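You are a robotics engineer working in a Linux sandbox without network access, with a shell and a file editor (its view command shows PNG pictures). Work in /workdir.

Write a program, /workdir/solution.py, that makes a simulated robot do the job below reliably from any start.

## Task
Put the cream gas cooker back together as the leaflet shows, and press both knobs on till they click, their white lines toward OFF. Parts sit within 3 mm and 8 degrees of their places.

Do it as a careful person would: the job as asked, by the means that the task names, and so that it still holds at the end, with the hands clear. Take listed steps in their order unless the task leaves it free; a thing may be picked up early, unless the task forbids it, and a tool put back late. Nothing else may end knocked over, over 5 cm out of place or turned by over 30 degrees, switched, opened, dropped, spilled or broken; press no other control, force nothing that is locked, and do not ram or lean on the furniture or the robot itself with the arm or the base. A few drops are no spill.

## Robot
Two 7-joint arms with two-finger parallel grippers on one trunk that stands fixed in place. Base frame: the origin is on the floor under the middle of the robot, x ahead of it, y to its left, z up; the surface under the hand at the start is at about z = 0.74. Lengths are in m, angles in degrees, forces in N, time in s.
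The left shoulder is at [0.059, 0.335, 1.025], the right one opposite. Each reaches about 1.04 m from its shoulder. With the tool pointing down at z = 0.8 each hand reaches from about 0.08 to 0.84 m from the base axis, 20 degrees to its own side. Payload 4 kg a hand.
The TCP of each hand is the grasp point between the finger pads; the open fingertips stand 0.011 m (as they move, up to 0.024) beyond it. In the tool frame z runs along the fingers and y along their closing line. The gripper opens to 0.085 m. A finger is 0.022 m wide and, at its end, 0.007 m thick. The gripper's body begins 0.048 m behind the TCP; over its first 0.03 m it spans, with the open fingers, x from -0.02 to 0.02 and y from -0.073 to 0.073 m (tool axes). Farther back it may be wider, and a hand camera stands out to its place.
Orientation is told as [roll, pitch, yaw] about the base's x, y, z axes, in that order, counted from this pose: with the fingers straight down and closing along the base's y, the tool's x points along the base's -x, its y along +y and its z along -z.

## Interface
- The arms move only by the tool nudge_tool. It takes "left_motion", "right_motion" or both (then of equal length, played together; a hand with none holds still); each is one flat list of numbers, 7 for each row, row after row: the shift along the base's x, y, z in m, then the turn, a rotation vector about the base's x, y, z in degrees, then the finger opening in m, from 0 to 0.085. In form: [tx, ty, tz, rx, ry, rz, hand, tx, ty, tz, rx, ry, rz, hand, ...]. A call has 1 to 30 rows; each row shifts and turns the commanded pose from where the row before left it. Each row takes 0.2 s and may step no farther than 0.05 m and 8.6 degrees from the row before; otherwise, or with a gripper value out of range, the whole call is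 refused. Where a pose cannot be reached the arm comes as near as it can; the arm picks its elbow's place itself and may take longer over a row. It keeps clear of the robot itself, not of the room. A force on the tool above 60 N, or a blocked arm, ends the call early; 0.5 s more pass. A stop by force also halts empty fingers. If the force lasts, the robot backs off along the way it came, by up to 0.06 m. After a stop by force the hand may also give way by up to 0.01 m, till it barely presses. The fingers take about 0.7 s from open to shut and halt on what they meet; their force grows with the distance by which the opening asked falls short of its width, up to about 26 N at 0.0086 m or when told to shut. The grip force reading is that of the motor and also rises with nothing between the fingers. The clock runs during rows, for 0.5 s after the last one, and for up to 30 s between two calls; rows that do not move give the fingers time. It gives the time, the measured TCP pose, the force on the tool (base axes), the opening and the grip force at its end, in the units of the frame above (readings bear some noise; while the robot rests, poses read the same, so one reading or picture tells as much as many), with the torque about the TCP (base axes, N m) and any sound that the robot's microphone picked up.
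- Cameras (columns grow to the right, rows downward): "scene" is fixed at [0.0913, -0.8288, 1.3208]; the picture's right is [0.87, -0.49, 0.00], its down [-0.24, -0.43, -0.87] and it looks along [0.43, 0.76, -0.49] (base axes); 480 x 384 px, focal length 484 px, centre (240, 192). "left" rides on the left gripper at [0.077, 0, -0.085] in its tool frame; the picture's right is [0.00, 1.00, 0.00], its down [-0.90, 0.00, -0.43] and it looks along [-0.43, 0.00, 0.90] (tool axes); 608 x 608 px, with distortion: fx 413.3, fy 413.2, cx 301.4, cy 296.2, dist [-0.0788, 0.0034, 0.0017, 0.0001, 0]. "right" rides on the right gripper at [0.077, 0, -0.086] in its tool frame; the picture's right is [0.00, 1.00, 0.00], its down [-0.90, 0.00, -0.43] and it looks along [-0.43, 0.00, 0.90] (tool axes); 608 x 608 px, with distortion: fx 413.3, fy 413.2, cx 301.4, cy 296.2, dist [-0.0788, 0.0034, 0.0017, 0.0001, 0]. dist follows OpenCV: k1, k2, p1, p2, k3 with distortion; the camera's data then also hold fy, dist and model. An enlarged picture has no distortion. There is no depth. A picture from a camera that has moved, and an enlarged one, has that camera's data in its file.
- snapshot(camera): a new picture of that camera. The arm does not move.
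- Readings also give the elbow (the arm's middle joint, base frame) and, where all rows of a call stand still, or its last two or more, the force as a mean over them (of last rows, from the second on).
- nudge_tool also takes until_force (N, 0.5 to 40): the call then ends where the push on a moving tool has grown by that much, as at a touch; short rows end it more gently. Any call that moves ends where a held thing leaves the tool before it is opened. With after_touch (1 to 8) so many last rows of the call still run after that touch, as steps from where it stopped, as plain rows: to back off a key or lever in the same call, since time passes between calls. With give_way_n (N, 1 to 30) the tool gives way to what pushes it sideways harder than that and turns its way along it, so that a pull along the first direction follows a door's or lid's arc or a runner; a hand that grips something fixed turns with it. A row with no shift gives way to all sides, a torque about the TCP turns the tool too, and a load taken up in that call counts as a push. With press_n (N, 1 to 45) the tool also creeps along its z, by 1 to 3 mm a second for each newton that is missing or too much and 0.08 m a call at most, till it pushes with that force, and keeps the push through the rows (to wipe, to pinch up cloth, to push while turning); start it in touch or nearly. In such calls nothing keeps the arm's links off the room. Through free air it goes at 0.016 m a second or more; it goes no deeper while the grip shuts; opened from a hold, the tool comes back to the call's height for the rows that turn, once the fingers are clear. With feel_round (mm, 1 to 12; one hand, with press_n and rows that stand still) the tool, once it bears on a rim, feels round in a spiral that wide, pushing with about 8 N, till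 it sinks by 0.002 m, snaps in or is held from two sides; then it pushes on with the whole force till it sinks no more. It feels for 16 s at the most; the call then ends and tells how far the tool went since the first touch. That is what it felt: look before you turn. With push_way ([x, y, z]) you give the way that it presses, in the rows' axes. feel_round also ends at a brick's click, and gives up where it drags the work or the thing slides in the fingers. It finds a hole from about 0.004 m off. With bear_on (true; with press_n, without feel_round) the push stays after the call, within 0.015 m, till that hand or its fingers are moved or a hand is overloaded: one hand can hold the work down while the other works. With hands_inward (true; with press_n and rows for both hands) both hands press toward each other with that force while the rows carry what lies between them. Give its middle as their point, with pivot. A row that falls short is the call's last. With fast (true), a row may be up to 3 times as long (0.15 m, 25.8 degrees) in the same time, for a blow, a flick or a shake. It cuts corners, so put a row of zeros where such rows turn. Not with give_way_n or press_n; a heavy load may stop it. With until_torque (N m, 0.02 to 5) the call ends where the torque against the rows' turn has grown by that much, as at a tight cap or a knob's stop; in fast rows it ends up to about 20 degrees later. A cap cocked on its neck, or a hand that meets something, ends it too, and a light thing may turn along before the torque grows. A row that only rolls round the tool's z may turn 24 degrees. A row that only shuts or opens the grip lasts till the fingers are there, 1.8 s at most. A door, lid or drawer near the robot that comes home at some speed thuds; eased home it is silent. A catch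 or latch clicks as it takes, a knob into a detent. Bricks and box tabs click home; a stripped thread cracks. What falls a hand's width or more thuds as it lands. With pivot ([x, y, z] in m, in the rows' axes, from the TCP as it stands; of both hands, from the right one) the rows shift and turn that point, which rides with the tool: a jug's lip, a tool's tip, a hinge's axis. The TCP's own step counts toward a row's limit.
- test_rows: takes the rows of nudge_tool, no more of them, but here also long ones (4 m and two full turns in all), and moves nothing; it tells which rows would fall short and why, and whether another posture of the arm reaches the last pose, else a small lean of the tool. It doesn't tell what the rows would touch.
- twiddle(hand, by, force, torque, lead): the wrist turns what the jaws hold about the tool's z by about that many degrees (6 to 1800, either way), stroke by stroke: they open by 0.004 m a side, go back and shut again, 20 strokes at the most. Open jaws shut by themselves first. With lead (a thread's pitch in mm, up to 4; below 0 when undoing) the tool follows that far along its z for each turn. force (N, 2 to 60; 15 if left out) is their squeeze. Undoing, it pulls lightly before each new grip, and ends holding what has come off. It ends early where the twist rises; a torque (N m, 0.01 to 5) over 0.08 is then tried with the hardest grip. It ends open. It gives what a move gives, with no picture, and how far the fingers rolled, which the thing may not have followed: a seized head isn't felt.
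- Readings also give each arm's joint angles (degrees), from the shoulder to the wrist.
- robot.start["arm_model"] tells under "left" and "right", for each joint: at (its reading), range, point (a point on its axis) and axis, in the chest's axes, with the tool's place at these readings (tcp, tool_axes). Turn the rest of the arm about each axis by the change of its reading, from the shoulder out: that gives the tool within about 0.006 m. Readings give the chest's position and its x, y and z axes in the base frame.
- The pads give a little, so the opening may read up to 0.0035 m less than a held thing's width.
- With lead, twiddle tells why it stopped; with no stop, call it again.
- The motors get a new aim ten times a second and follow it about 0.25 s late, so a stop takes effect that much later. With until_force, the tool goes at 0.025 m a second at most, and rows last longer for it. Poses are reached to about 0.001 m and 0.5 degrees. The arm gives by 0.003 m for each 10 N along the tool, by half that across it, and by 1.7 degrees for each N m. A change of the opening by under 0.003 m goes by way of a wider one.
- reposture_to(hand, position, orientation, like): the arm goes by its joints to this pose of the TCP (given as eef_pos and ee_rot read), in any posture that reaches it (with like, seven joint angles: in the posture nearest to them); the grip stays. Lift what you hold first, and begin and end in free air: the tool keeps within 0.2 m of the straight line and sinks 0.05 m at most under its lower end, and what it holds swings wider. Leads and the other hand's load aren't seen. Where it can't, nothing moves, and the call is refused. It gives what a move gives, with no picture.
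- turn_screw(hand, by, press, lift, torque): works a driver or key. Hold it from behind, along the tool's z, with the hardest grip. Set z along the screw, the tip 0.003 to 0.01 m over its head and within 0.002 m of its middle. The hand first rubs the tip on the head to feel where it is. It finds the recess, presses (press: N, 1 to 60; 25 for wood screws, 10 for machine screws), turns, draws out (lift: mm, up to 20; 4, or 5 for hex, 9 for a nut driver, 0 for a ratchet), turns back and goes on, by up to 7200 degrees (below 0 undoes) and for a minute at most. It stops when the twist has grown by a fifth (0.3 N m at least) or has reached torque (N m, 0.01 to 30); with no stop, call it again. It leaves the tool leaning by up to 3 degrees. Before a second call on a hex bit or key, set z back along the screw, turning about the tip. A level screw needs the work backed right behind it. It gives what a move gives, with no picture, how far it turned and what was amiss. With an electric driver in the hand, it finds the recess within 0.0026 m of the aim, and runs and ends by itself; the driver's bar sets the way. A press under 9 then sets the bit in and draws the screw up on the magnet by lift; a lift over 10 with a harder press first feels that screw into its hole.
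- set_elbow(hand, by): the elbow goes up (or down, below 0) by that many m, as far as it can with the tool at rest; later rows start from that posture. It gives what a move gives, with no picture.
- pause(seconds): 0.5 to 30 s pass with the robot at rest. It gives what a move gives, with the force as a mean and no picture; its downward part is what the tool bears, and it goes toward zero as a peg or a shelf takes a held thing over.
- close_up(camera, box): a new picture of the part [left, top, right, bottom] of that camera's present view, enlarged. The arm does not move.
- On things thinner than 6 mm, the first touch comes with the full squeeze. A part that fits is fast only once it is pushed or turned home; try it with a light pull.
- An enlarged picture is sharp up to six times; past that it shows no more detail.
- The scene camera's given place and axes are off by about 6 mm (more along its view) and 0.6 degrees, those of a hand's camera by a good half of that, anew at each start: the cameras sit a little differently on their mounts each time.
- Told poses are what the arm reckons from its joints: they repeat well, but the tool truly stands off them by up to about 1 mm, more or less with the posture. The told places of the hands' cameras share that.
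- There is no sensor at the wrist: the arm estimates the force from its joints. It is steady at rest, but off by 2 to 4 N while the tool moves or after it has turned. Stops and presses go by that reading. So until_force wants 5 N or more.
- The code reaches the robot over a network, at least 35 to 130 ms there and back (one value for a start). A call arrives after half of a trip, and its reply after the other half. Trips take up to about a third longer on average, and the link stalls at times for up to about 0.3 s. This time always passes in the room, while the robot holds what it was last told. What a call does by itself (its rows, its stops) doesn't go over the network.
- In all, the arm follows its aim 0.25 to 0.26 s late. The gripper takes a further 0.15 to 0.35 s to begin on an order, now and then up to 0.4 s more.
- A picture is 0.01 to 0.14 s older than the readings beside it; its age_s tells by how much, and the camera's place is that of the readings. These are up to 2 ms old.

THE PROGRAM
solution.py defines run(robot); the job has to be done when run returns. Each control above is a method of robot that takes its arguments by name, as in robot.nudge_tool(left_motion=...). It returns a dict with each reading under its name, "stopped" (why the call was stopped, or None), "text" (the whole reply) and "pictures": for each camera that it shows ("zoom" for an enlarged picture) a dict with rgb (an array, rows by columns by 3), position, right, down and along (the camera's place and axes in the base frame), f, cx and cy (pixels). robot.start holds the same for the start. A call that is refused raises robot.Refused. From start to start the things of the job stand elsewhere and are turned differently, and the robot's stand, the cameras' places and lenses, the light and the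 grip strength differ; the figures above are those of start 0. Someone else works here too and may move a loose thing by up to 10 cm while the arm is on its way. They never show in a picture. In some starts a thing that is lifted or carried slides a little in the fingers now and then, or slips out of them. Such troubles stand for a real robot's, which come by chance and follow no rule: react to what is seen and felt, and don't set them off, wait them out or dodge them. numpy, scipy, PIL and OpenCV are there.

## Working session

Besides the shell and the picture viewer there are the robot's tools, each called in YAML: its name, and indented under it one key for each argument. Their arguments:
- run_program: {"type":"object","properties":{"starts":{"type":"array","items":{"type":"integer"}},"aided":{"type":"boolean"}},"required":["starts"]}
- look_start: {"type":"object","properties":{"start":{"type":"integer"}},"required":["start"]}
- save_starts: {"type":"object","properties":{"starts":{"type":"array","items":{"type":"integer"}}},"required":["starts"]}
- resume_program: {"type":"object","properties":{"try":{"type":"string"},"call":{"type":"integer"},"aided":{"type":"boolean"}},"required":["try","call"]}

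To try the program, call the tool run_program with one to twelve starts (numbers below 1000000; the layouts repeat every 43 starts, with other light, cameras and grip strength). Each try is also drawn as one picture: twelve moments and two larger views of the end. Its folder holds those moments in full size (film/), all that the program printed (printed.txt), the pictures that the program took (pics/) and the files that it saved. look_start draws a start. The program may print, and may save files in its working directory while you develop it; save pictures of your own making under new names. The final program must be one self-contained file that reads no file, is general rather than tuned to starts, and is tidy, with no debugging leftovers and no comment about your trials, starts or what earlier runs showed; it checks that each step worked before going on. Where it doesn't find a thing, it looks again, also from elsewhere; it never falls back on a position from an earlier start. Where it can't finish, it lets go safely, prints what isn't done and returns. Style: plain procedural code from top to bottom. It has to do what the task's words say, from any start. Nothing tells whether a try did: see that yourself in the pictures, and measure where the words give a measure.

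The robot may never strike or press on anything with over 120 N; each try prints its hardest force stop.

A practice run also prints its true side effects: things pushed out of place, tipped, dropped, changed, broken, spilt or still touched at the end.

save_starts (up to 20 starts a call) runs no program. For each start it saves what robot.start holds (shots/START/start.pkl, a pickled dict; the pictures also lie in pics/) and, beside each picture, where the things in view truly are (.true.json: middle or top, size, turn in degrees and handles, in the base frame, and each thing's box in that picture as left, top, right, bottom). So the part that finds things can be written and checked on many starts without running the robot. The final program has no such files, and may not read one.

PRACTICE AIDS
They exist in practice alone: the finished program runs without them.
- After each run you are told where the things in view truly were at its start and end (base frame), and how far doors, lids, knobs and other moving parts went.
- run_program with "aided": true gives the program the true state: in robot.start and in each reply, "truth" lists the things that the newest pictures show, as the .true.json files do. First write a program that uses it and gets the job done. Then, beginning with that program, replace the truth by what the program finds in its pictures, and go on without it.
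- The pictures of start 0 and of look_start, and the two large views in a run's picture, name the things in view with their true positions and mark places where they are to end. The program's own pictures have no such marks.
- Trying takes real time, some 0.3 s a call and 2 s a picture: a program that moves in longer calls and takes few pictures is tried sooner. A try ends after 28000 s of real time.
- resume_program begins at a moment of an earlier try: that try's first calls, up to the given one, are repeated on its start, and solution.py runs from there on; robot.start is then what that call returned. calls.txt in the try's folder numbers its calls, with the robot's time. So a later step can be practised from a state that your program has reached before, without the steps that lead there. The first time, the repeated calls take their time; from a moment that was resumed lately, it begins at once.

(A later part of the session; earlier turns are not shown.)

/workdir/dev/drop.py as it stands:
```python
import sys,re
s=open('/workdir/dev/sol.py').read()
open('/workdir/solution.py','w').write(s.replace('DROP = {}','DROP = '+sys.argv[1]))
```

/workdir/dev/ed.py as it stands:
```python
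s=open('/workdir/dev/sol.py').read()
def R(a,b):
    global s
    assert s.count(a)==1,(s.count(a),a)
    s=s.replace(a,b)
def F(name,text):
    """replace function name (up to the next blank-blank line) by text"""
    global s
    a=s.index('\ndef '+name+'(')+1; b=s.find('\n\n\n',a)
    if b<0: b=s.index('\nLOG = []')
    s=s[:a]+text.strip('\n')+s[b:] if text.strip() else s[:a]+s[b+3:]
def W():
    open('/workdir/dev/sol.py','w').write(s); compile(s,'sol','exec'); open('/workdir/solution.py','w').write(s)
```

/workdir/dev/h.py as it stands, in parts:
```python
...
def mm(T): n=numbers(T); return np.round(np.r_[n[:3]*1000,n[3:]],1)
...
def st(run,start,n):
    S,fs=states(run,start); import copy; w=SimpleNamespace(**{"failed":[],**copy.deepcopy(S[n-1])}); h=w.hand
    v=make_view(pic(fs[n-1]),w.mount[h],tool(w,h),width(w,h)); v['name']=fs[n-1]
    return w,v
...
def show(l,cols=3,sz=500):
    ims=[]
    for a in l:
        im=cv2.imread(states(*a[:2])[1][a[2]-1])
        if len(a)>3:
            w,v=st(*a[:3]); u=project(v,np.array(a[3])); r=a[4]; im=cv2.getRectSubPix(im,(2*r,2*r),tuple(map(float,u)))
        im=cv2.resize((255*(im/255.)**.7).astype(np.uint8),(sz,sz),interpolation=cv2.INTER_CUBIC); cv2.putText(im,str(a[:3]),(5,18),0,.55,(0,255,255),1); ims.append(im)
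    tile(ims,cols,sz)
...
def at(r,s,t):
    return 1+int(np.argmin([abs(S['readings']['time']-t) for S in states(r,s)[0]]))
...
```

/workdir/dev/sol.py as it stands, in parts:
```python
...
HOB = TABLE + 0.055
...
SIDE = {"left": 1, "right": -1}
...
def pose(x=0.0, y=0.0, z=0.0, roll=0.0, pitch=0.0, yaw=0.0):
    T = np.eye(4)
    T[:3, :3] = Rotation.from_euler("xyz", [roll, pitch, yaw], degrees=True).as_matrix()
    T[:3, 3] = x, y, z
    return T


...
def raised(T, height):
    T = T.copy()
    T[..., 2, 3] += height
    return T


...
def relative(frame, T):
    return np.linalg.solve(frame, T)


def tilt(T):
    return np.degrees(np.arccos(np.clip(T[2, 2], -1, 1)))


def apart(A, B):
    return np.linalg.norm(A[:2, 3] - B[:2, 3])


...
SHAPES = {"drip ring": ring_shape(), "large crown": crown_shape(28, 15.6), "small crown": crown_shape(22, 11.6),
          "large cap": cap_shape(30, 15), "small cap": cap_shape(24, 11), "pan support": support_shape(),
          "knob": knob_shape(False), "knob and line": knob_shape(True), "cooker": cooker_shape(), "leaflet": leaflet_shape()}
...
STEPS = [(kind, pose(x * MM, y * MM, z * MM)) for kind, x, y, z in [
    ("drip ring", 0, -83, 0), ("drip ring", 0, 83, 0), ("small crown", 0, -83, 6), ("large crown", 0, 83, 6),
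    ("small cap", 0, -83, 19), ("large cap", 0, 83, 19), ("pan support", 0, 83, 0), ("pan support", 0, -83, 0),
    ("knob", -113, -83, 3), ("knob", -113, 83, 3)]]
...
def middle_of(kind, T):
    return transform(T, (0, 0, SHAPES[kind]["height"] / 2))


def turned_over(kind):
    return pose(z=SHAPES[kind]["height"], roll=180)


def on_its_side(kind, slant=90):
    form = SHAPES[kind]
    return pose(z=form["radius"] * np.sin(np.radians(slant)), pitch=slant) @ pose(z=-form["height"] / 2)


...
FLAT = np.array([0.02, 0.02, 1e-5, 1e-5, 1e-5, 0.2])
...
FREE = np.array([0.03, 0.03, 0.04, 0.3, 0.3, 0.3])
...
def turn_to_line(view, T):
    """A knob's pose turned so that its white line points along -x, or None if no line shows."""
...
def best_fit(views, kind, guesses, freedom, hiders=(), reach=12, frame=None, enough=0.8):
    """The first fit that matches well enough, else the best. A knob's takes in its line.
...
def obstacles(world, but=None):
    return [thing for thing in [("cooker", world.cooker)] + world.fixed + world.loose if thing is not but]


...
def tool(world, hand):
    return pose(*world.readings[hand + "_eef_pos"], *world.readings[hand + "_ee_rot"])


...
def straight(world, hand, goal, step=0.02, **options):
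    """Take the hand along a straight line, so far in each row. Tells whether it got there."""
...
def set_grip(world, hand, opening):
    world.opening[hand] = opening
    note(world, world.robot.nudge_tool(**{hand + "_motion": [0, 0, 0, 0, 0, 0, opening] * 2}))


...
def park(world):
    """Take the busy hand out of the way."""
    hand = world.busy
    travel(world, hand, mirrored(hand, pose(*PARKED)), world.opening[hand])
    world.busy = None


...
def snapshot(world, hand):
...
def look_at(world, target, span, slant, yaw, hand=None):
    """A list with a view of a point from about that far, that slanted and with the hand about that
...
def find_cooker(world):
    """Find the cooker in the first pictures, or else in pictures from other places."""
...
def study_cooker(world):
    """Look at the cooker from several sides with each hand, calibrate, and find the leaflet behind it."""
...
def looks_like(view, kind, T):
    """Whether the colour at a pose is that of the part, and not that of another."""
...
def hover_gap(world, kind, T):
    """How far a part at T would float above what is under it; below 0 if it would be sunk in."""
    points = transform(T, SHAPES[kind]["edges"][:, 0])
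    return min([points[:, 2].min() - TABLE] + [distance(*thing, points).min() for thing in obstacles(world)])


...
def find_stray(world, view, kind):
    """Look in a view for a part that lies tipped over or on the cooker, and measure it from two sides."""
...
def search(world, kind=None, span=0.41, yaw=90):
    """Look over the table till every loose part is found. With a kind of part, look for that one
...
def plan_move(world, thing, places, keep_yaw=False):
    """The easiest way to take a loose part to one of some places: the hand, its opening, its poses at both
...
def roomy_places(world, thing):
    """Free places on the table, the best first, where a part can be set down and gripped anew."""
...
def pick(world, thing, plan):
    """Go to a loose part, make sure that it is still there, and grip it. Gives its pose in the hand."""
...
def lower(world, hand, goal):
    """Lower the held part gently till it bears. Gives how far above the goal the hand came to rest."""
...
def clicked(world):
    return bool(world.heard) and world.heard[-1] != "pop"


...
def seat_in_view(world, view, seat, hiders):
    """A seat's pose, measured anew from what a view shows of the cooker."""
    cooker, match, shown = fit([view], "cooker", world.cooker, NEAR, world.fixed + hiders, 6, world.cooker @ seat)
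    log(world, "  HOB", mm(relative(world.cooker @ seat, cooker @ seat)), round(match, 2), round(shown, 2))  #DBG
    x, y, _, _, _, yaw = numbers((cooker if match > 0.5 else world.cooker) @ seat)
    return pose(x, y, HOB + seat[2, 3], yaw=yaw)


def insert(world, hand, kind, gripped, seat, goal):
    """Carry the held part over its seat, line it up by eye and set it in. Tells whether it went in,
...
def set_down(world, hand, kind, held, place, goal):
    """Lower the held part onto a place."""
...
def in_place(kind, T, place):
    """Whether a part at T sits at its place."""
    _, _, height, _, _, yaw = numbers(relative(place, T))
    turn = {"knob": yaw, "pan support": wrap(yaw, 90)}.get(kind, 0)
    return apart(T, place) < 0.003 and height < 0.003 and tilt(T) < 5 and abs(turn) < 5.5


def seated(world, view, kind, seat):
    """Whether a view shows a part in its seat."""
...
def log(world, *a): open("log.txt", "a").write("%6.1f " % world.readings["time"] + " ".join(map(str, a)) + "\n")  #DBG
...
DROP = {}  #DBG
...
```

```bash
cd /workdir/dev; cat > e.py <<'E'
from ed import *
F('lying_ways','''
def lying_ways(kind):
    """The poses in which a part may come to lie on a point of a surface."""
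    if SHAPES[kind]["radius"] > 0.05:
        return [pose()] + leaning(15) + leaning(32)
    return [pose(), turned_over(kind)] + [pose(yaw=yaw) @ on_its_side(kind) for yaw in range(0, 360, 45)]
''')
R('def lying_ways(kind):','''def leaning(angle):
    return [pose(roll=angle), pose(roll=-angle), pose(pitch=angle), pose(pitch=-angle)]


def lying_ways(kind):''')
F('fit_any_way','''
def fit_any_way(world, views, kind, spots, reach):
    """The best fit of a part with its middle near one of the spots, whichever way up it lies."""
    def rated(guess, spot):
        T, match, shown = best_fit(views, kind, [guess], FREE, obstacles(world), reach, spot)
        match *= min(2 * shown, 1) * any(looks_like(view, kind, T) for view in views)
        return T, match, match - abs(hover_gap(world, kind, T)) * 5 * len(views) ** 2 - tilt(T) / 5000

    fits = [rated(spot @ pose(*-middle_of(kind, way)) @ way, spot) for spot in spots for way in lying_ways(kind)]
    for count in (3, 1):
        for T, match, _ in sorted(fits, key=lambda found: -found[1])[:count]:
            middle = pose(*middle_of(kind, T))
            if 0.25 < match < 0.9:
                fits += [rated(middle @ lean @ relative(middle, T), middle) for lean in [pose()] + leaning(14)]
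    return max(fits, key=lambda found: found[2])[:2]
''')
R('''    """Look in a view for a part that lies tipped over or on the cooker, and measure it from two sides."""''',
'''    """Look in a view for a part that lies tipped over or on the cooker, and measure it from two sides.
    Tells whether it is found."""''')
R('''    if not spots:
        return
''','''    if not spots:
        return False
''')
R('''    for needed, yaw in ((0.62, 45), (0.5, 180)):
        if match < needed or abs(hover_gap(world, kind, T)) > 0.035:
            return
''','''    for needed, yaw in ((0.62, 45), (0.5, 180)):
        if match < needed or abs(hover_gap(world, kind, T)) > 0.035:
            return False
''')
R('''    if match > 0.55 and abs(hover_gap(world, kind, T)) < 0.004:
        world.loose.append((kind, T))
''','''    found = match > 0.55 and abs(hover_gap(world, kind, T)) < 0.005
    world.loose += [(kind, T)] if found else []
    return found
''')
F('forget','''
def forget(world, thing):
    world.loose, world.fixed = ([other for other in things if other is not thing] for things in (world.loose, world.fixed))
''')
F('missing','''
def due(world):
    """The steps whose seats are empty."""
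    return [(kind, seat) for kind, seat in STEPS
            if not any(other == kind and apart(T, world.cooker @ seat) < 0.01 for other, T in world.fixed)]


def missing(world):
    needed, known = [kind for kind, _ in due(world)], [kind for kind, _ in world.loose]
    return [kind for kind in needed if needed.count(kind) > known.count(kind)]
''')
R('for kind in dict(world.steps):','for kind in dict(due(world)):')
F('next_part','''
def review(world):
    """Look whether the uppermost parts on the burners still sit; one that is found elsewhere is loose again."""
    tops = {thing[1][1, 3] > world.cooker[1, 3]: thing for thing in world.fixed if thing[0] not in ("leaflet", "knob")}
    views = look_at(world, world.cooker[:3, 3], 0.32, 10, 90, world.busy) if tops else []
    for view, thing in itertools.product(views, tops.values()):
        if not seated(world, view, thing[0], relative(world.cooker, thing[1])):
            forget(world, thing)
            if not find_stray(world, view, thing[0]):
                world.fixed.append(thing)


def on_cooker(thing):
    return middle_of(*thing)[2] > HOB - 0.025


def next_part(world, kind, seat):
    """The loose part for a seat: one that lies on the cooker, else the one on the seat's side.
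    None if it isn't found from any side."""
    if kind in missing(world):
        review(world)
    for span, yaw in ((0.41, 90), (0.34, 30), (0.34, 150)):
        search(world, kind, span, yaw)
        things = [thing for thing in world.loose if thing[0] == kind]
        if things:
            return max(things, key=lambda thing: (on_cooker(thing), thing[1][1, 3] * seat[1, 3]))
    return None
''')
R('''    if not plan:
        forget(world, thing)
        return False
''','''    if not plan:
        uncover(world, thing)
        return False
''')
R('def move_part(world','''def uncover(world, thing):
    """Take off the pan support that keeps the hand from a part. If there is none, the part is to be found anew."""
    covers = [other for other in world.fixed if other[0] == "pan support" and apart(other[1], thing[1]) < 0.12]
    if thing[0] == "knob" and covers:
        cover = min(covers, key=lambda other: apart(other[1], thing[1]))
        forget(world, cover)
        world.loose.append(cover)
        move_part(world, cover)
    else:
        forget(world, thing)


def move_part(world''')
F('complete_step','''
def advance(world):
    """One go at the next step; other parts that have fallen on the cooker are cleared off first.
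    Tells whether the step's part is still to be found."""
    kind, seat = due(world)[0]
    fallen = [thing for thing in world.loose if thing[0] != kind and on_cooker(thing)]
    if fallen:
        move_part(world, fallen[0])
        return True
    thing = next_part(world, kind, seat)
    if thing and due(world)[0][1] is seat:
        sits = in_place(*thing, world.cooker @ seat) and (kind != "knob" or clicked(world))
        if sits or move_part(world, thing, seat):
            forget(world, thing)
            world.fixed.append((kind, world.cooker @ seat))
            world.heard.clear()
    return thing is not None
''')
F('run','''
def run(robot):
    world = SimpleNamespace(robot=robot, readings=dict(robot.start), heard=[], busy="right", last=pose(0.5),
                            opening=dict.fromkeys(SIDE, 0.085), mount=dict.fromkeys(SIDE, np.eye(4)),
                            cooker=pose(0.6, 0, HOB), fixed=[], loose=[], failed=[])
    if find_cooker(world) and study_cooker(world):
        search(world)
        for _ in range(4 * len(STEPS)):
            if not due(world) or not advance(world):
                break
    park(world)
    if due(world):
        print("Not done:", ", ".join(("left " if seat[1, 3] > 0 else "right ") + kind for kind, seat in due(world)))
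''')
R('if len(world.steps) in done','if len(due(world)) in done'); R('done.append(len(world.steps))','done.append(len(due(world)))')
W()
E
python3 e.py; grep -n "world.steps" sol.py; cat > t10.py <<'E'
from h import *
import sol
def test(r,s,t0,kind,pre=None):
    n=at(r,s,t0)-1; w,v=st(r,s,n)
    if pre: pre(w)
    rest=[[st(r,s,n+2)[1]],[st(r,s,n+1)[1]]]
    sol.look_at=lambda *a:rest.pop()
    t=time.time(); print(find_stray(w,v,kind),round(time.time()-t,1)); return w
test(21,35,114.7,'drip ring'); test(21,37,134.6,'drip ring'); test(21,35,945.8,'small crown')
w=test(21,35,945.8,'drip ring',lambda w:forget(w,[f for f in w.fixed if f[0]=='drip ring' and f[1][1,3]<0][0]))
test(21,39,538.7,'pan support'); test(21,39,699.5,'knob'); test(21,39,312.6,'small crown')
E
python3 t10.py
```

```text
  stray? drip ring [569.5 -208.7 766.6 21.2 0.3 0.1] 0.82 8
!! stray drip ring [569.6 -210.1 767.8 32.7 5.9 -9.7] 33 0.77 -2.6
!! stray drip ring [569.6 -210.0 768.1 29.9 13.8 -22.4] 33 0.82 -1.9
True 5.3
  stray? drip ring [536.4 263.0 767.4 -32.2 4.5 7.3] 0.8 9
!! stray drip ring [536.5 262.9 767.9 -31.7 7.9 12.2] 33 0.71 -2.0
!! stray drip ring [536.6 262.9 768.0 -32.4 4.7 7.3] 33 0.73 -2.0
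True 6.4
  stray? small crown [571.0 -66.2 806.3 -8.1 -38.1 2.5] 0.91 7
!! stray small crown [571.2 -66.5 807.9 -13.6 -36.5 11.7] 39 0.92 1.0
!! stray small crown [571.2 -66.5 807.9 -2.3 38.9 165.4] 39 0.7 0.9
True 2.9
  stray? drip ring [633.3 -88.9 799.7 3.5 -3.7 -0.1] 0.94 9
!! stray drip ring [633.3 -88.9 799.7 3.4 -4.3 5.7] 5 0.8 0.7
!! stray drip ring [633.3 -88.9 799.8 4.4 -3.2 -6.5] 5 0.79 0.8
True 4.9
  stray? pan support [609.1 148.8 777.0 -30.2 1.7 -3.4] 0.92 9
!! stray pan support [609.2 148.9 777.5 -30.5 1.6 -3.4] 31 0.9 -0.1
!! stray pan support [609.4 148.9 777.4 -30.4 1.6 -3.4] 30 0.91 -0.2
True 4.6
  stray? knob [583.2 -42.7 813.8 -138.2 72.4 68.2] 1.0 9
!! stray knob [583.0 -44.0 819.6 140.5 73.8 -15.7] 102 0.89 -0.9
!! stray knob [583.0 -43.8 819.7 -165.5 77.1 39.9] 103 0.93 -0.8
True 2.5
  stray? small crown [767.2 106.5 744.6 -0.2 9.6 3.1] 0.66 9
!! stray small crown [780.1 107.4 751.5 -4.6 -34.5 10.8] 35 0.92 -1.0
!! stray small crown [780.1 107.4 751.3 1.9 -33.9 -0.6] 34 0.91 -1.0
True 3.9
```

```bash
cd /workdir/dev; cat > e.py <<'E'
from ed import *
R('if tilt(T) < 35 or form["radius"] > 0.05:','if tilt(T) < 50 or form["radius"] > 0.05:')
R('if tilt(T) > 35 and kind != "pan support"','if tilt(T) > 50 and kind != "pan support"')
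R('tilt(thing[1]) < 35 and plan_move','tilt(thing[1]) < 50 and plan_move')
R('''        height = lower(world, hand, goal)
''','''        if DROP.get("yaw") and kind == "knob": goal = place @ pose(yaw=DROP.pop("yaw")) @ np.linalg.inv(held)  #DBG
        height = lower(world, hand, goal)
''')
W()
E
python3 e.py; python3 drop.py '{"ring":0.4,"crown":.4,"cap":.4,"support":.4,"knob":.5,"where":[0.5,0.5,1],"yaw":9}'
```

```text
(no output)
```

run_program:
  starts: [35,37,39,40,41,42]
  aided: true

```text
start 35: the program ran to its end; ended at 3185 s after 1503 calls; force stops 0; side effects: none; picture: runs/022_start35/film.png
truly, at the start (base frame, m): steel drip ring middle [0.482, 0.315, 0.749], turned -92.0 degrees; large brass burner crown middle [0.476, -0.445, 0.75], turned 17.0 degrees; large black burner cap middle [0.61, 0.394, 0.748], turned 160.0 degrees; iron pan support middle [0.722, 0.246, 0.765], turned -109.0 degrees; steel drip ring middle [0.511, -0.242, 0.749], turned 114.0 degrees; small brass burner crown middle [0.444, -0.005, 0.75], turned -93.0 degrees; small black burner cap middle [0.612, -0.422, 0.748], turned 109.0 degrees; iron pan support middle [0.742, -0.29, 0.765], turned -88.0 degrees; green cooker knob middle [0.74, 0.371, 0.751], turned -9.0 degrees; green cooker knob middle [0.517, -0.357, 0.751], turned -29.0 degrees
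truly, at the end (base frame, m): steel drip ring middle [0.509, 0.252, 0.749], turned -82.0 degrees; large brass burner crown middle [0.641, 0.083, 0.811], turned 119.0 degrees; large black burner cap middle [0.64, 0.082, 0.822], turned 132.0 degrees; iron pan support middle [0.621, 0.093, 0.82], turned -175.0 degrees; steel drip ring middle [0.641, 0.082, 0.804], turned 89.0 degrees; small brass burner crown middle [0.64, -0.083, 0.811], turned -146.0 degrees; small black burner cap middle [0.64, -0.083, 0.822], turned 52.0 degrees; iron pan support middle [0.64, -0.083, 0.82], turned 0.0 degrees; green cooker knob middle [0.567, 0.13, 0.811], turned -171.0 degrees; green cooker knob middle [0.527, -0.083, 0.809], turned -90.0 degrees
Not done: left pan support, left knob

start 37: the program ran to its end; ended at 857 s after 412 calls; force stops 0; side effects: none; picture: runs/022_start37/film.png
truly, at the start (base frame, m): steel drip ring middle [0.45, 0.308, 0.749], turned -55.0 degrees; large brass burner crown middle [0.416, -0.425, 0.75], turned -37.0 degrees; large black burner cap middle [0.515, 0.45, 0.748], turned 60.0 degrees; iron pan support middle [0.668, 0.338, 0.765], turned 88.0 degrees; steel drip ring middle [0.448, -0.2, 0.749], turned -84.0 degrees; small brass burner crown middle [0.411, 0.48, 0.75], turned 129.0 degrees; small black burner cap middle [0.521, -0.349, 0.748], turned -28.0 degrees; iron pan support middle [0.639, -0.209, 0.765], turned -104.0 degrees; green cooker knob middle [0.708, 0.476, 0.751], turned 61.0 degrees; green cooker knob middle [0.691, -0.394, 0.751], turned -69.0 degrees
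truly, at the end (base frame, m): steel drip ring middle [0.59, 0.132, 0.804], turned -145.0 degrees; large brass burner crown middle [0.59, 0.133, 0.811], turned 52.0 degrees; large black burner cap middle [0.59, 0.132, 0.822], turned 21.0 degrees; iron pan support middle [0.59, 0.133, 0.82], turned 90.0 degrees; steel drip ring middle [0.589, -0.033, 0.804], turned -36.0 degrees; small brass burner crown middle [0.59, -0.034, 0.811], turned 101.0 degrees; small black burner cap middle [0.59, -0.033, 0.822], turned 3.0 degrees; iron pan support middle [0.59, -0.034, 0.82], turned -90.0 degrees; green cooker knob middle [0.477, 0.133, 0.809], turned -90.0 degrees; green cooker knob middle [0.477, -0.033, 0.809], turned -90.0 degrees

start 39: the program ran to its end; ended at 1047 s after 491 calls; force stops 0; side effects: none; picture: runs/022_start39/film.png
truly, at the start (base frame, m): steel drip ring middle [0.427, 0.286, 0.749], turned -81.0 degrees; large brass burner crown middle [0.818, -0.451, 0.75], turned 177.0 degrees; large black burner cap middle [0.764, 0.452, 0.748], turned 152.0 degrees; iron pan support middle [0.592, 0.265, 0.765], turned -90.0 degrees; steel drip ring middle [0.456, -0.304, 0.749], turned -109.0 degrees; small brass burner crown middle [0.706, 0.201, 0.75], turned 104.0 degrees; small black burner cap middle [0.647, -0.397, 0.748], turned -124.0 degrees; iron pan support middle [0.651, -0.267, 0.765], turned -93.0 degrees; green cooker knob middle [0.668, 0.412, 0.751], turned -20.0 degrees; cooker leaflet middle [0.884, 0.117, 0.873], turned -91.0 degrees
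truly, at the end (base frame, m): steel drip ring middle [0.59, 0.083, 0.804], turned -95.0 degrees; large brass burner crown middle [0.59, 0.082, 0.811], turned -144.0 degrees; large black burner cap middle [0.591, 0.082, 0.822], turned 112.0 degrees; iron pan support middle [0.591, 0.083, 0.82], turned -90.0 degrees; steel drip ring middle [0.591, -0.083, 0.804], turned -129.0 degrees; small brass burner crown middle [0.589, -0.083, 0.811], turned 125.0 degrees; small black burner cap middle [0.589, -0.083, 0.822], turned -94.0 degrees; iron pan support middle [0.59, -0.083, 0.82], turned -90.0 degrees; green cooker knob middle [0.477, 0.083, 0.809], turned -90.0 degrees; green cooker knob middle [0.477, -0.083, 0.809], turned -90.0 degrees

start 40: the program ran to its end; ended at 1986 s after 849 calls; force stops 0; side effects: none; picture: runs/022_start40/film.png
truly, at the start (base frame, m): steel drip ring middle [0.48, 0.285, 0.749], turned 84.0 degrees; large brass burner crown middle [0.799, -0.352, 0.75], turned 2.0 degrees; large black burner cap middle [0.614, 0.448, 0.748], turned 8.0 degrees; iron pan support middle [0.653, 0.296, 0.765], turned -70.0 degrees; steel drip ring middle [0.423, -0.344, 0.749], turned -172.0 degrees; small brass burner crown middle [0.794, 0.393, 0.75], turned -22.0 degrees; small black burner cap middle [0.572, -0.443, 0.748], turned 175.0 degrees; iron pan support middle [0.66, -0.296, 0.765], turned -100.0 degrees; green cooker knob middle [0.518, 0.436, 0.751], turned 28.0 degrees; green cooker knob middle [0.719, -0.466, 0.751], turned -29.0 degrees
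truly, at the end (base frame, m): steel drip ring middle [0.64, 0.083, 0.804], turned 170.0 degrees; large brass burner crown middle [0.64, 0.083, 0.811], turned 74.0 degrees; large black burner cap middle [0.64, 0.083, 0.822], turned -41.0 degrees; iron pan support middle [0.64, 0.082, 0.82], turned -90.0 degrees; steel drip ring middle [0.64, -0.083, 0.804], turned 117.0 degrees; small brass burner crown middle [0.64, -0.083, 0.811], turned -165.0 degrees; small black burner cap middle [0.64, -0.082, 0.822], turned 177.0 degrees; iron pan support middle [0.64, -0.083, 0.82], turned -90.0 degrees; green cooker knob middle [0.527, 0.083, 0.809], turned -90.0 degrees; green cooker knob middle [0.527, -0.083, 0.809], turned -88.0 degrees

start 41: the program ran to its end; ended at 1108 s after 490 calls; force stops 0; side effects: none; picture: runs/022_start41/film.png
truly, at the start (base frame, m): steel drip ring middle [0.459, 0.259, 0.749], turned 11.0 degrees; large brass burner crown middle [0.647, -0.448, 0.75], turned 178.0 degrees; large black burner cap middle [0.457, 0.397, 0.748], turned 30.0 degrees; iron pan support middle [0.63, 0.254, 0.765], turned -78.0 degrees; steel drip ring middle [0.36, -0.251, 0.749], turned 154.0 degrees; small brass burner crown middle [0.358, 0.405, 0.75], turned 9.0 degrees; small black burner cap middle [0.553, -0.427, 0.748], turned -39.0 degrees; iron pan support middle [0.603, -0.267, 0.765], turned 156.0 degrees; green cooker knob middle [0.753, 0.341, 0.751], turned -104.0 degrees; green cooker knob middle [0.713, -0.113, 0.751], turned 58.0 degrees; cooker leaflet middle [0.864, -0.05, 0.873], turned -90.0 degrees
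truly, at the end (base frame, m): steel drip ring middle [0.54, 0.082, 0.804], turned 10.0 degrees; large brass burner crown middle [0.54, 0.083, 0.811], turned -140.0 degrees; large black burner cap middle [0.54, 0.083, 0.822], turned -12.0 degrees; iron pan support middle [0.54, 0.082, 0.82], turned -90.0 degrees; steel drip ring middle [0.539, -0.083, 0.804], turned 171.0 degrees; small brass burner crown middle [0.54, -0.083, 0.811], turned -134.0 degrees; small black burner cap middle [0.54, -0.083, 0.822], turned -9.0 degrees; iron pan support middle [0.539, -0.083, 0.82], turned 180.0 degrees; green cooker knob middle [0.427, 0.083, 0.809], turned -90.0 degrees; green cooker knob middle [0.427, -0.083, 0.809], turned -90.0 degrees

start 42: the program ran to its end; ended at 1083 s after 490 calls; force stops 0; side effects: none; picture: runs/022_start42/film.png
truly, at the start (base frame, m): steel drip ring middle [0.434, 0.283, 0.749], turned -15.0 degrees; large brass burner crown middle [0.42, -0.341, 0.75], turned 26.0 degrees; large black burner cap middle [0.574, 0.473, 0.748], turned -8.0 degrees; iron pan support middle [0.635, 0.32, 0.765], turned 24.0 degrees; steel drip ring middle [0.422, -0.213, 0.749], turned 107.0 degrees; small brass burner crown middle [0.408, 0.425, 0.75], turned -39.0 degrees; small black burner cap middle [0.571, -0.354, 0.748], turned 73.0 degrees; iron pan support middle [0.606, -0.219, 0.765], turned -81.0 degrees; green cooker knob middle [0.492, 0.481, 0.751], turned 24.0 degrees; green cooker knob middle [0.762, -0.357, 0.751], turned 7.0 degrees
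truly, at the end (base frame, m): steel drip ring middle [0.59, 0.133, 0.804], turned -29.0 degrees; large brass burner crown middle [0.59, 0.132, 0.811], turned -17.0 degrees; large black burner cap middle [0.59, 0.132, 0.822], turned -39.0 degrees; iron pan support middle [0.591, 0.132, 0.82], turned 0.0 degrees; steel drip ring middle [0.59, -0.033, 0.804], turned 52.0 degrees; small brass burner crown middle [0.59, -0.033, 0.811], turned -74.0 degrees; small black burner cap middle [0.59, -0.032, 0.822], turned 100.0 degrees; iron pan support middle [0.59, -0.032, 0.82], turned -90.0 degrees; green cooker knob middle [0.477, 0.133, 0.809], turned -91.0 degrees; green cooker knob middle [0.477, -0.033, 0.809], turned -90.0 degrees
```

```bash
cd /workdir/dev; python3 -c "
from ed import *
W()"; python3 sm.py 22 22 | uniq | sed 's/; the commanded pose is now the measured one//' | cut -c1-130 > o1.txt; for s in 35; do awk -v s=022_start$s '/^==/{p=($2==s)} p' o1.txt | head -60; done
```

```text
== 022_start35 plans 38 pics 358 search 67 Not done: left pan support, left knob;
 101.6   HELD drip ring [0.2 -0.1 -4.2 1.5 0.2 0.4] 0.75 0.62
 128.2   GONE drip ring [480.8 315.3 740 0 0 3.6]
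 138.3   NEW drip ring [501.5 396.4 740 0 0 0]
 166.2 !! DROPPED drip ring 0.71 [606.5 180.5 866.1 -4.9 0.2 45.5]
 201.2 !! stray drip ring [506.7 252.0 749.4 -8.3 7.8 7.8] 11 0.36 -1.5
 220.7 !! stray drip ring [507.4 252.9 751.7 0 11.8 2.4] 12 0.42 0.4
 355.8 !! stray drip ring [509.1 251.0 751.3 -12.5 0.3 4.2] 13 0.39 -0.8
 393.2 !! stray drip ring [640.1 -81.0 795.5 0.1 0.3 3.1] 0 0.91 -0.7
 400.8 !! stray drip ring [640.2 -81.4 794.8 0.5 0 17.2] 0 0.91 -0.6
 500.7 !! DROPPED large crown 0.21 [568.3 -357.2 874.2 -2.8 5.7 17.9]
 509.4   NEW large crown [558.2 -378.3 740 0 0 -3.5]
 520.4   GONE small cap [612.1 -421.1 740 0 0 1.7]
 594.0   NEW small cap [613.8 -420.5 740 0 0 -0.3]
 617.0   | heard: thud
 617.0   | stopped (right hand): the held thing left the tool [651.2 -160.5 892.7 -0.2 0.5 -77.0]
 617.0   at right [639.7 -82.4 892.5 0 0 -69.9] J [15 49  0 59  0 71 87] FAILED [651.2 -160.5 892.7 -0.2 0.5 -77.0]
 628.5   NEW small cap [634.7 -368.5 756.0 -180 0 0.2]
 628.5 PLAN small cap [634.7 -368.5 756.0 -180 0 0.2] 3.38 False right 66 [627.5 -364.4 768.2 0 -38.0 -29.8] [596.5 -358.3 766.5 0
 651.9 !! refused it found no way there; nothing moved [596.5 -358.3 893.4 0 66.0 100]
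 693.4   NEW small cap [594.4 -356.1 740 0 0 0]
 746.2   | stopped in row 7 (left hand): the held thing left the tool [610.7 394.7 880.1 -0.2 0.3 99.8]
 749.9 !! DROPPED large cap 1.0 [594.7 399.3 865.5 2.4 0.4 -3.0]
 758.7   NEW large cap [628.4 402.3 740 0 0 -1.0]
 815.2 !! DROPPED pan support 1.0 [637.6 81.7 867.6 -2.0 -0.5 -88.5]
 830.2 !! stray pan support [639.1 82.9 794.5 0.1 0 0] 0 0.77 1.1
 840.1 !! stray pan support [639.2 82.8 794.5 0.2 -0.1 0] 0 0.79 1.0
 878.3 !! DROPPED pan support 1.0 [634.1 -91.9 866.4 1.4 1.5 90.5]
 892.8 !! stray pan support [647.5 -73.8 794.6 0.1 -0.1 -6.5] 0 0.91 1.2
 901.5 !! stray pan support [647.5 -73.8 794.7 0.1 -0.1 -6.4] 0 0.89 1.2
 986.8 !! stray knob [526.6 -82.3 797.5 -0.2 0.1 9.8] 0 0.98 4.2
 994.0 !! stray knob [526.9 -82.9 815.7 -177.7 1.0 4.1] 177 0.85 -0.1
 994.0 PLAN knob [526.9 -82.9 815.7 -177.7 1.0 4.1] 4.4 False right 50 [522.3 -77.1 824.0 0.5 -27.5 -52.1] [573.7 -341.8 763.8 0 6
1016.2   | heard: pop
1016.2 !! refused it found no way there; nothing moved [573.7 -341.8 890.8 0 60 110]
1028.7   HELD knob [6.3 0.4 3.2 0 -0.4 0.6] 0.84 0.53
1037.8   DOWN [0.2 -0.1 3.4 -1.1 0.7 -0.8] [1.1, 0.2, 1.0] True []
1061.3 !! stray knob [584.5 -367.8 756.9 103.4 35.9 -153.6] 101 0.82 -1.9
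1068.8 !! stray knob [584.6 -367.7 756.8 102.8 36.4 -153.0] 100 0.87 -1.8
1068.8 PLAN knob [584.6 -367.7 756.8 102.8 36.4 -153.0] 2.35 False right 50 [574.5 -338.8 761.0 0 62.2 109.3] [578.6 -350.1 769.4 
1092.6 !! refused it found no way there; nothing moved [578.6 -350.1 897.0 0 -38.0 -80]
1104.6   HELD knob [-0.3 0.1 -1.0 -1.9 -6.1 17.5] 0.71 0.73
1125.1   NEW knob [580.2 -357.3 740 0 0 -20.2]
1180.2 !! DROPPED knob 0.77 [593.6 133.0 869.8 -3.3 1.6 20.3]
1193.9 !! stray knob [594.8 128.5 809.6 -18.8 -15.5 18.3] 24 0.94 -0.7
1201.7 !! stray knob [594.8 128.3 809.9 -20.2 -15.2 19.8] 25 0.88 -0.8
1201.7 PLAN knob [594.8 128.3 809.9 -20.2 -15.2 19.8] 5.63 True left 50 [582.3 137.8 846.1 13.4 16.2 178.5] [527.6 82.9 837.4 0 -5
1227.0   | stopped (left hand): the held thing left the tool [571.9 117.6 921.0 13.1 11.7 173.6]
1227.0   at left [553.4 99.2 943.0 8.7 5.0 167.1] J [ 15  30  -1  92 -14  44   0] FAILED [571.9 117.6 921.0 13.1 11.7 173.6]
1234.9   SEATED? pan support [1.1 1.8 0 0 0 -2.0] 0.15 0.95
1240.9 !! stray pan support [618.9 88.5 794.5 0.3 0.1 2.5] 0 0.88 0.9
1250.8 !! stray pan support [619.0 88.4 794.5 0.2 0.1 2.4] 0 0.88 0.9
1265.3 !! stray knob [579.6 105.2 809.4 -70 77.9 61.3] 86 0.93 0.3
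1272.8 !! stray knob [579.5 104.9 809.7 50.5 84.0 -177.7] 86 0.85 0.5
1272.8 PLAN knob [579.5 104.9 809.7 50.5 84.0 -177.7] 10 False
1304.2   DOWN [1.4 0.7 4.9 0.4 0.5 0.4] [0.4, 1.2, -0.5] True []
1315.0   DOWN [1.6 0.6 5.0 -0.1 -0.1 0.5] [1.8, -1.4, 0.4] True []
1325.1   DOWN [1.1 0.4 5.4 -0.2 0.1 -0.1] [1.6, -1.1, -0.1] True []
1335.0   DOWN [1.8 -0.3 6.0 0.2 0.3 0.5] [1.3, 0.2, 0.5] True []
1345.6   DOWN [1.7 0.2 5.7 0.3 0.7 0.2] [2.0, -0.8, 0.7] True []
```

```bash
cd /workdir/dev; awk -v s=022_start40 '/^==/{p=($2==s)} p' o1.txt | head -64; for s in 37 41; do grep -B1 -A16 "SEATED? knob" ../runs/022_start$s/log.txt | grep -v " at \| pic" | head -10 | cut -c1-130; done
```

```text
== 022_start40 plans 33 pics 257 search 90 
 119.5 !! DROPPED drip ring 0.74 [595.6 -162.0 870.8 -2.5 0.7 -41.3]
 133.0 !! stray drip ring [603.3 -181.3 792.0 22.2 1.0 -0.1] 22 0.84 -1.0
 141.2 !! stray drip ring [603.4 -181.1 791.9 22.7 2.1 -2.1] 23 0.82 -0.7
 212.6   NEW drip ring [514.8 274.4 740 0 0 0]
 272.9 !! DROPPED small crown 0.41 [766.3 163.2 867.9 1.0 -2.2 -30.4]
 288.7 !! stray small crown [756.9 169.4 762.4 -91.2 85.0 132.6] 90 0.91 0.4
 296.6 !! stray small crown [757.0 169.5 761.9 77.8 89.0 -58.4] 90 0.8 -0.1
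 296.6 PLAN small crown [757.0 169.5 761.9 77.8 89.0 -58.4] 7.01 False left 62 [748.1 164.4 775.8 -10 0.2 43.8] [479.6 339.7 776.1
 352.6 !! stray small crown [478.3 349.7 760.9 -82.2 86.5 -162.4] 90 0.87 -1.1
 359.5 !! stray small crown [478.3 349.6 761.2 -90.1 53.8 -170.5] 90 0.86 -0.8
 359.5 PLAN small crown [478.3 349.6 761.2 -90.1 53.8 -170.5] 1.71 False left 62 [483.0 321.7 769.9 0 52.1 -80.4] [478.1 331.1 768
 384.9 !! refused it found no way there; nothing moved [478.1 331.1 895.3 0 -38.0 80]
 417.8   NEW small crown [479.8 339.4 740 0 0 0.8]
 512.8 !! DROPPED small cap 0.24 [612.5 -379.7 870.9 9.0 4.7 5.0]
 527.0 !! stray small cap [608.1 -367.5 750 -11.7 -40.4 94.8] 42 0.78 -2.0
 534.8 !! stray small cap [608.2 -368.0 750.8 -15.1 -42.7 100.8] 45 0.63 -1.1
 534.8 PLAN small cap [608.2 -368.0 750.8 -15.1 -42.7 100.8] 4.58 True right 66 [604.7 -382.7 776.1 4.2 12.6 -95.8] [633.3 -81.8 8
 546.6   GONE small cap [608.2 -368.0 750.8 -15.1 -42.7 100.8]
 546.6   NEW small cap [605.0 -384.4 762.1 164.9 -42.7 100.2]
 546.6 PLAN small cap [605.0 -384.4 762.1 164.9 -42.7 100.2] 3.26 False right 66 [607.9 -386.8 776.6 -13.9 -1.9 -115.5] [488.2 -36
 565.8 !! refused it found no way there; nothing moved [488.2 -360.4 894.6 0 59.0 70]
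 578.6   HELD small cap [-2.5 -0.3 -5.7 0 6.6 -0.2] 0.64 0.85
 587.6   DOWN [-0.3 0 -2.2 -0.2 0 -0.2] [-0.3, -0.3, -0.8] False []
 620.6 !! stray small cap [471.2 -388.1 764.7 -135.3 81.4 -67.9] 96 0.91 -0.7
 627.3 !! stray small cap [471.2 -388.1 764.6 171.8 82.6 -121.3] 97 0.88 -0.9
 627.3 PLAN small cap [471.2 -388.1 764.6 171.8 82.6 -121.3] 1.7 False right 66 [482.5 -361.4 769.2 0 59.3 67.0] [482.4 -372.1 768
 652.1 !! refused it found no way there; nothing moved [482.4 -372.1 895.4 0 -38.0 -100]
 684.1   NEW small cap [479.7 -379.7 740 0 0 0.8]
 704.6   | heard: thud
 704.6   | stopped (right hand): the held thing left the tool [600.5 -232.2 897.9 -0.4 0.4 -82.6]
 704.6   at right [640.4 -83.0 893.4 0 0 -69.9] J [ 9 39  0 76  0 63 87] FAILED [600.5 -232.2 897.9 -0.4 0.4 -82.6]
 712.9   NEW small cap [433.5 -356.0 756.0 -180 0 -0.3]
 712.9 PLAN small cap [433.5 -356.0 756.0 -180 0 -0.3] 1.89 False right 66 [436.0 -348.2 768.2 0 -38.0 -107.9] [488.3 -360 766.5 0
 733.6 !! refused it found no way there; nothing moved [488.3 -360 893.1 0 66.0 70]
 773.8   NEW small cap [490.2 -357.5 740 0 0 -0.7]
 832.6 !! DROPPED large cap 0.83 [655.2 156.5 867.9 0.4 -3.5 -19.9]
 851.5 !! stray large cap [699.3 316.1 759.6 2.6 72.4 116.2] 72 0.28 -6.9
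 869.5 !! stray large cap [653.6 207.1 755.5 19.2 50.1 -165.8] 53 0.61 -4.2
 877.3 !! stray large cap [644.6 214.8 749.9 -25.7 -5.8 -164.0] 26 0.38 -2.8
 889.4 !! stray large cap [637.0 194.5 785.9 -11.9 64.6 134.8] 65 0.54 -2.8
 897.5 !! stray large cap [634.0 189.5 799.2 -56.3 89.2 86.4] 90 0.18 0.6
 901.3   NEW knob [646.8 200.9 740 0 0 20.4]
 926.8 !! stray large cap [324.2 -308.5 778.6 79.9 78.0 -156.3] 88 0.45 8.9
 937.0 !! stray large cap [654.5 208.0 754.0 10.1 53.6 -178.5] 54 0.52 -10
 944.8 !! stray large cap [650.6 199.7 771.7 111.4 79.9 -116.6] 94 0.25 -5.2
1009.8   GONE knob [646.8 200.9 740 0 0 20.4]
1015.3 !! stray large cap [634.7 85.9 816.9 156.4 -24.4 17.1] 147 0.65 -4.8
1023.3 !! stray large cap [642.2 81.1 820.9 -165.0 5.7 19.3] 164 0.48 -1.3
1042.6 !! stray large cap [627.3 -54.7 849.7 -159.6 88.0 124.6] 92 0.39 -3.8
1055.8 !! stray large cap [647.4 203.2 767.4 -142.5 8.2 0] 142 0.43 -2.9
1134.0 !! stray large cap [701.3 -237.7 786.7 -174.2 65.7 85.9] 114 0.59 -2.8
1142.0 !! stray large cap [708.1 -233.6 774.4 -178.5 80.8 86.4] 99 0.35 -3.0
1185.0 !! stray large cap [654.9 201.8 770.3 -2.1 82.1 -177.0] 82 0.24 0.7
1199.1 !! stray large cap [648.7 197.5 772.9 175.9 48.4 -74.3] 131 0.73 1.1
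1207.1 !! stray large cap [649.5 198.4 770.9 156.6 42.4 -101.5] 133 0.74 -0.7
1207.1 PLAN large cap [649.5 198.4 770.9 156.6 42.4 -101.5] 4.04 False left 78 [652.6 198.6 782.9 -14.7 -6.3 -81.0] [482.8 321.5 7
1220.4   GONE large cap [650 198.4 770.9 156.6 42.4 -102.0]
1245.8 !! stray large cap [642.7 212.4 759.0 -0.9 49.3 -71.3] 49 0.46 -2.6
1257.6 !! stray large cap [647.6 89.4 814.7 123.6 74.9 -13.7] 98 0.34 -10.2
1266.4 !! stray large cap [647.4 206.2 742.9 -4.8 -3.2 -1.7] 6 0.41 0.8
1284.7 !! stray large cap [667.1 223.3 808.4 -92.8 77.2 -3.9] 91 0.37 -1.7
1292.7 !! stray large cap [632.0 220.9 778.4 83.2 65.5 21.3] 87 0.51 -2.8
1300.4 !! stray large cap [637.9 223.6 768.1 -8.4 78.5 -76.9] 79 0.44 -3.0
 465.4   HOB [0.3 0.3 0.1 -0.2 -0.2 0.1] 0.86 0.15
 465.4   SEATED? knob [-0.1 -0.0 0.1 0.0 -0.0 9.2] 0.94 1.0
 470.5   HOB [-0.3 0.2 0.1 0.0 -0.0 0.1] 0.69 0.3
 470.5   SEATED? pan support [0.2 -0.5 0.1 -0.0 0.0 0.3] 0.87 0.93
 470.5   HOB [-0.6 0.2 0.1 0.0 0.0 0.1] 0.69 0.3
 470.5   SEATED? pan support [0.4 0.2 -0.2 -0.0 0.0 0.1] 0.88 0.63
 470.5 SEARCH ['knob', 'knob']
 474.1   stray? knob [475.7 -33.0 799.1 -0.8 0.9 8.6] 1.0 9
 477.8 !! stray knob [475.9 -32.9 798.5 -0.4 -0.1 8.7] 0 0.96 5.2
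 485.0 !! stray knob [475.9 -33.3 817.2 -177.1 -0.5 7.3] 177 0.79 1.4
 479.8   HOB [0.3 0.3 0.2 0.0 0.0 -0.2] 0.89 0.09
 479.8   SEATED? knob [-0.1 0.0 -0.0 0.0 -0.0 8.9] 0.79 1.0
 487.7   HOB [-0.5 -0.0 0.3 0.0 0.0 -0.2] 0.62 0.3
 487.7   SEATED? pan support [-0.4 0.6 -0.2 -0.0 0.0 0.0] 0.86 0.9
 487.7   HOB [-0.0 -0.0 0.4 0.0 0.0 -0.2] 0.61 0.3
 487.7   SEATED? pan support [0.5 -0.6 -0.1 -0.0 0.0 0.0] 0.88 0.68
 487.7 SEARCH ['knob', 'knob']
 490.9   stray? knob [427.1 -82.4 797.8 0.9 0.2 9.0] 0.99 9
 494.7 !! stray knob [427.3 -82.4 797.5 0.5 -0.7 9.5] 1 0.98 4.0
 501.5 !! stray knob [426.9 -82.5 815.7 178.9 -1.9 23.4] 178 0.92 0.0
```

```bash
cd /workdir/dev; cat > e.py <<'E'
from ed import *
R('profile = [(0, 0), (16, 0), (15.9, 12)','profile = [(0, 0), (8, 0), (16, 0), (15.9, 12)')
R('''        tubes += [(0, y, -20, 19, 0, 5.5), (0, y, -stub, stub - 0.5, 0, 17), (-113, y, -3, 3, 0, 13.5)]
''','''        tubes += [(0, y, -20, 19, 0, 5.5), (0, y, -stub, stub - 0.5, 0, 17),
                  (-113, y, -8, 8, 0, 2.5), (-113, y, -3, 3, 0, 13.5)]
''')
R('''    """Whether a crown's ports or a cap's spigot show at the other end than the pose has them."""''',
'''    """Whether a crown's ports, a cap's spigot or a knob's line show at the other end than the pose has them."""''')
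R('''== (eye[2] > 0)
    return False
''','''== (eye[2] > 0)
    return kind == "knob" and turn_to_line(view, T @ turned_over(kind)) is not None
''')
R('''        match *= min(2 * shown, 1) * any(looks_like(view, kind, T) for view in views)
''','''        match *= min(2 * shown, 1) * any(looks_like(view, kind, T) for view in views) * is_new(world, kind, T)
''')
R('def fit_any_way(','''def is_new(world, kind, T):
    """Whether no known part of about this size lies at T."""
    return all(np.linalg.norm(middle_of(kind, T) - middle_of(other, place)) > 0.008 for other, place in obstacles(world)
               if abs(SHAPES[other]["radius"] - SHAPES[kind]["radius"]) < 0.01)


def fit_any_way(''')
F('seated','''
def find_at_seat(world, view, kind, seat):
    """A list with the part that a view shows at its seat; it is empty if there is none."""
    place = seat_in_view(world, view, seat, [(kind, world.cooker @ seat)])
    hiders = [thing for thing in obstacles(world) if thing[0] != kind or apart(thing[1], place) > 0.01]
    T, match, shown = best_fit([view], kind, [place], FLAT * (1, 1, 40, 1, 1, 1), hiders, 6)
    log(world, "  SEATED?", kind, mm(relative(place, T)), round(match, 2), round(shown, 2))  #DBG
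    return [(kind, world.cooker @ seat @ relative(place, T))] if match > 0.55 else []
''')
R('''        if not seated(world, view, thing[0], relative(world.cooker, thing[1])):
''','''        found = find_at_seat(world, view, thing[0], relative(world.cooker, thing[1]))
        if not (found and in_place(*found[0], thing[1])):
''')
F('uncover','''
def supports_over(world, thing, reach):
    """The pan supports whose middle is within reach of a knob, along both of their sides."""
    return [other for other in obstacles(world) if (thing[0], other[0]) == ("knob", "pan support")
            and abs(relative(other[1], pose(*middle_of(*thing)))[:2, 3]).max() < reach
            and middle_of(*thing)[2] < other[1][2, 3] + 0.04]
''')
F('move_part','''
def move_part(world, thing, seat=None):
    """One go at bringing a loose part to its seat. With no seat, or no way to it, the part is set down
    on the table. A pan support that keeps the hand from a knob is set aside instead."""
    kind, T = thing
    caged = supports_over(world, thing, 0.065)
    direct = seat is not None and tilt(T) < 50 and plan_move(world, thing, [world.cooker @ seat], kind == "knob")
    plan = direct or plan_move(world, thing, roomy_places(world, thing))
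    world.last = T
    if caged or not plan:
        hindrance = (caged + supports_over(world, thing, 0.12) + [thing])[0]
        forget(world, hindrance)
        if hindrance is not thing:
            world.loose.append(hindrance)
            move_part(world, hindrance)
        return
    hand, held = plan.hand, pick(world, thing, plan)
    if held is None:
        world.failed.append(plan.take)
        return
    done, held = insert(world, hand, kind, held, seat, plan.give) if direct else (False, held)
    if not done:
        set_down(world, hand, kind, held, *((T, plan.take) if direct else (plan.place, plan.give)))
    world.last = tool(world, hand) @ held
    set_grip(world, hand, plan.opening)
    if done:
        straight(world, hand, raised(tool(world, hand), 0.08), 0.015)
        world.loose += find_at_seat(world, snapshot(world, hand), kind, seat)
''')
R('''0.004, until_force=6)
    world.last = tool(world, hand) @ held
''','''0.004, until_force=6)
''')
R('''        sits = in_place(*thing, world.cooker @ seat) and (kind != "knob" or clicked(world))
        if sits or move_part(world, thing, seat):
            forget(world, thing)
            world.fixed.append((kind, world.cooker @ seat))
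            world.heard.clear()
''','''        if in_place(*thing, world.cooker @ seat) and (kind != "knob" or clicked(world)):
            forget(world, thing)
            world.fixed.append((kind, world.cooker @ seat))
            world.heard.clear()
        else:
            move_part(world, thing, seat)
''')
R('''    """One go at the next step; other parts that have fallen on the cooker are cleared off first.
    Tells whether the step's part is still to be found."""''','''    """Tick off the next step if its part sits, else have a go at it. Other parts that have fallen on the
    cooker are cleared off first. Tells whether the step's part could be found."""''')
R('range(4 * len(STEPS))','range(5 * len(STEPS))')
W()
E
python3 e.py; cat > t10.py <<'E'
from h import *
import sol
def test(r,s,t0,kind,pre=None):
    n=at(r,s,t0)-1; w,v=st(r,s,n)
    if pre: pre(w)
    rest=[[st(r,s,n+2)[1]],[st(r,s,n+1)[1]]]
    sol.look_at=lambda *a:rest.pop()
    t=time.time(); print(find_stray(w,v,kind),round(time.time()-t,1)); return w
if __name__=='__main__':
  test(22,35,393.2,'drip ring'); test(22,35,986.8,'knob'); test(22,41,494.7,'knob'); test(20,26,430.7,'knob'); test(19,17,682.4,'knob'); test(18,12,491.5,'knob'); test(19,19,865.1,'knob')
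  show([(22,35,at(22,35,201.2),(.509,.252,.75),130),(22,40,at(22,40,1199.1),(.65,.2,.77),130),(22,40,at(22,40,527),(.608,-.37,.76),130)],3,330)
E
python3 t10.py
```

```text
  stray? drip ring [580.1 34.8 795.9 0.5 -1.0 -0.0] 0.29 9
False 3.1
  stray? knob [518.4 -90.0 788.0 -2.0 0.7 -0.7] 0.96 6
!! stray knob [518.4 -89.8 788.3 -1.8 0.9 -0.8] 2 0.97 -5.5
!! stray knob [518.4 -89.8 788.2 -1.9 0.7 -0.7] 2 0.96 -5.6
False 1.6
  stray? knob [427.1 -82.4 797.8 0.9 0.2 9.0] 0.99 9
!! stray knob [427.3 -82.4 797.5 0.5 -0.7 9.5] 1 0.98 -0.2
!! stray knob [427.3 -82.6 797.5 -0.1 -0.6 9.7] 1 0.95 -0.1
True 2.4
  stray? knob [818.5 125.6 762.8 -179.0 -2.7 4.6] 0.9 9
!! stray knob [819.5 125.3 760.9 -179.4 -1.0 7.9] 179 0.84 -1.3
!! stray knob [819.8 124.8 761.0 -176.8 0.6 7.9] 177 0.9 -1.7
True 2.9
  stray? knob [626.8 -356.5 761.3 179.4 0.4 -0.9] 1.0 6
!! stray knob [626.7 -356.5 761.1 179.4 -0.1 -0.5] 179 0.91 -1.0
!! stray knob [626.7 -356.4 761.4 179.7 -0.1 -9.9] 180 0.91 -0.7
True 1.5
  stray? knob [845.2 424.1 759.5 -176.2 -1.0 4.6] 1.0 9
!! stray knob [845.0 423.8 761.5 -177.8 0.4 6.6] 178 0.94 -1.0
!! stray knob [844.8 423.9 761.9 -178.7 0.1 7.2] 179 0.93 -0.4
True 1.4
  stray? knob [700.2 29.9 762.5 -179.8 -0.2 -0.0] 1.0 9
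!! stray knob [700.2 29.9 762.2 177.0 -2.4 4.3] 176 0.97 -0.7
!! stray knob [700.2 29.7 762.1 178.5 -2.9 3.4] 177 0.98 -0.6
True 2.6
```

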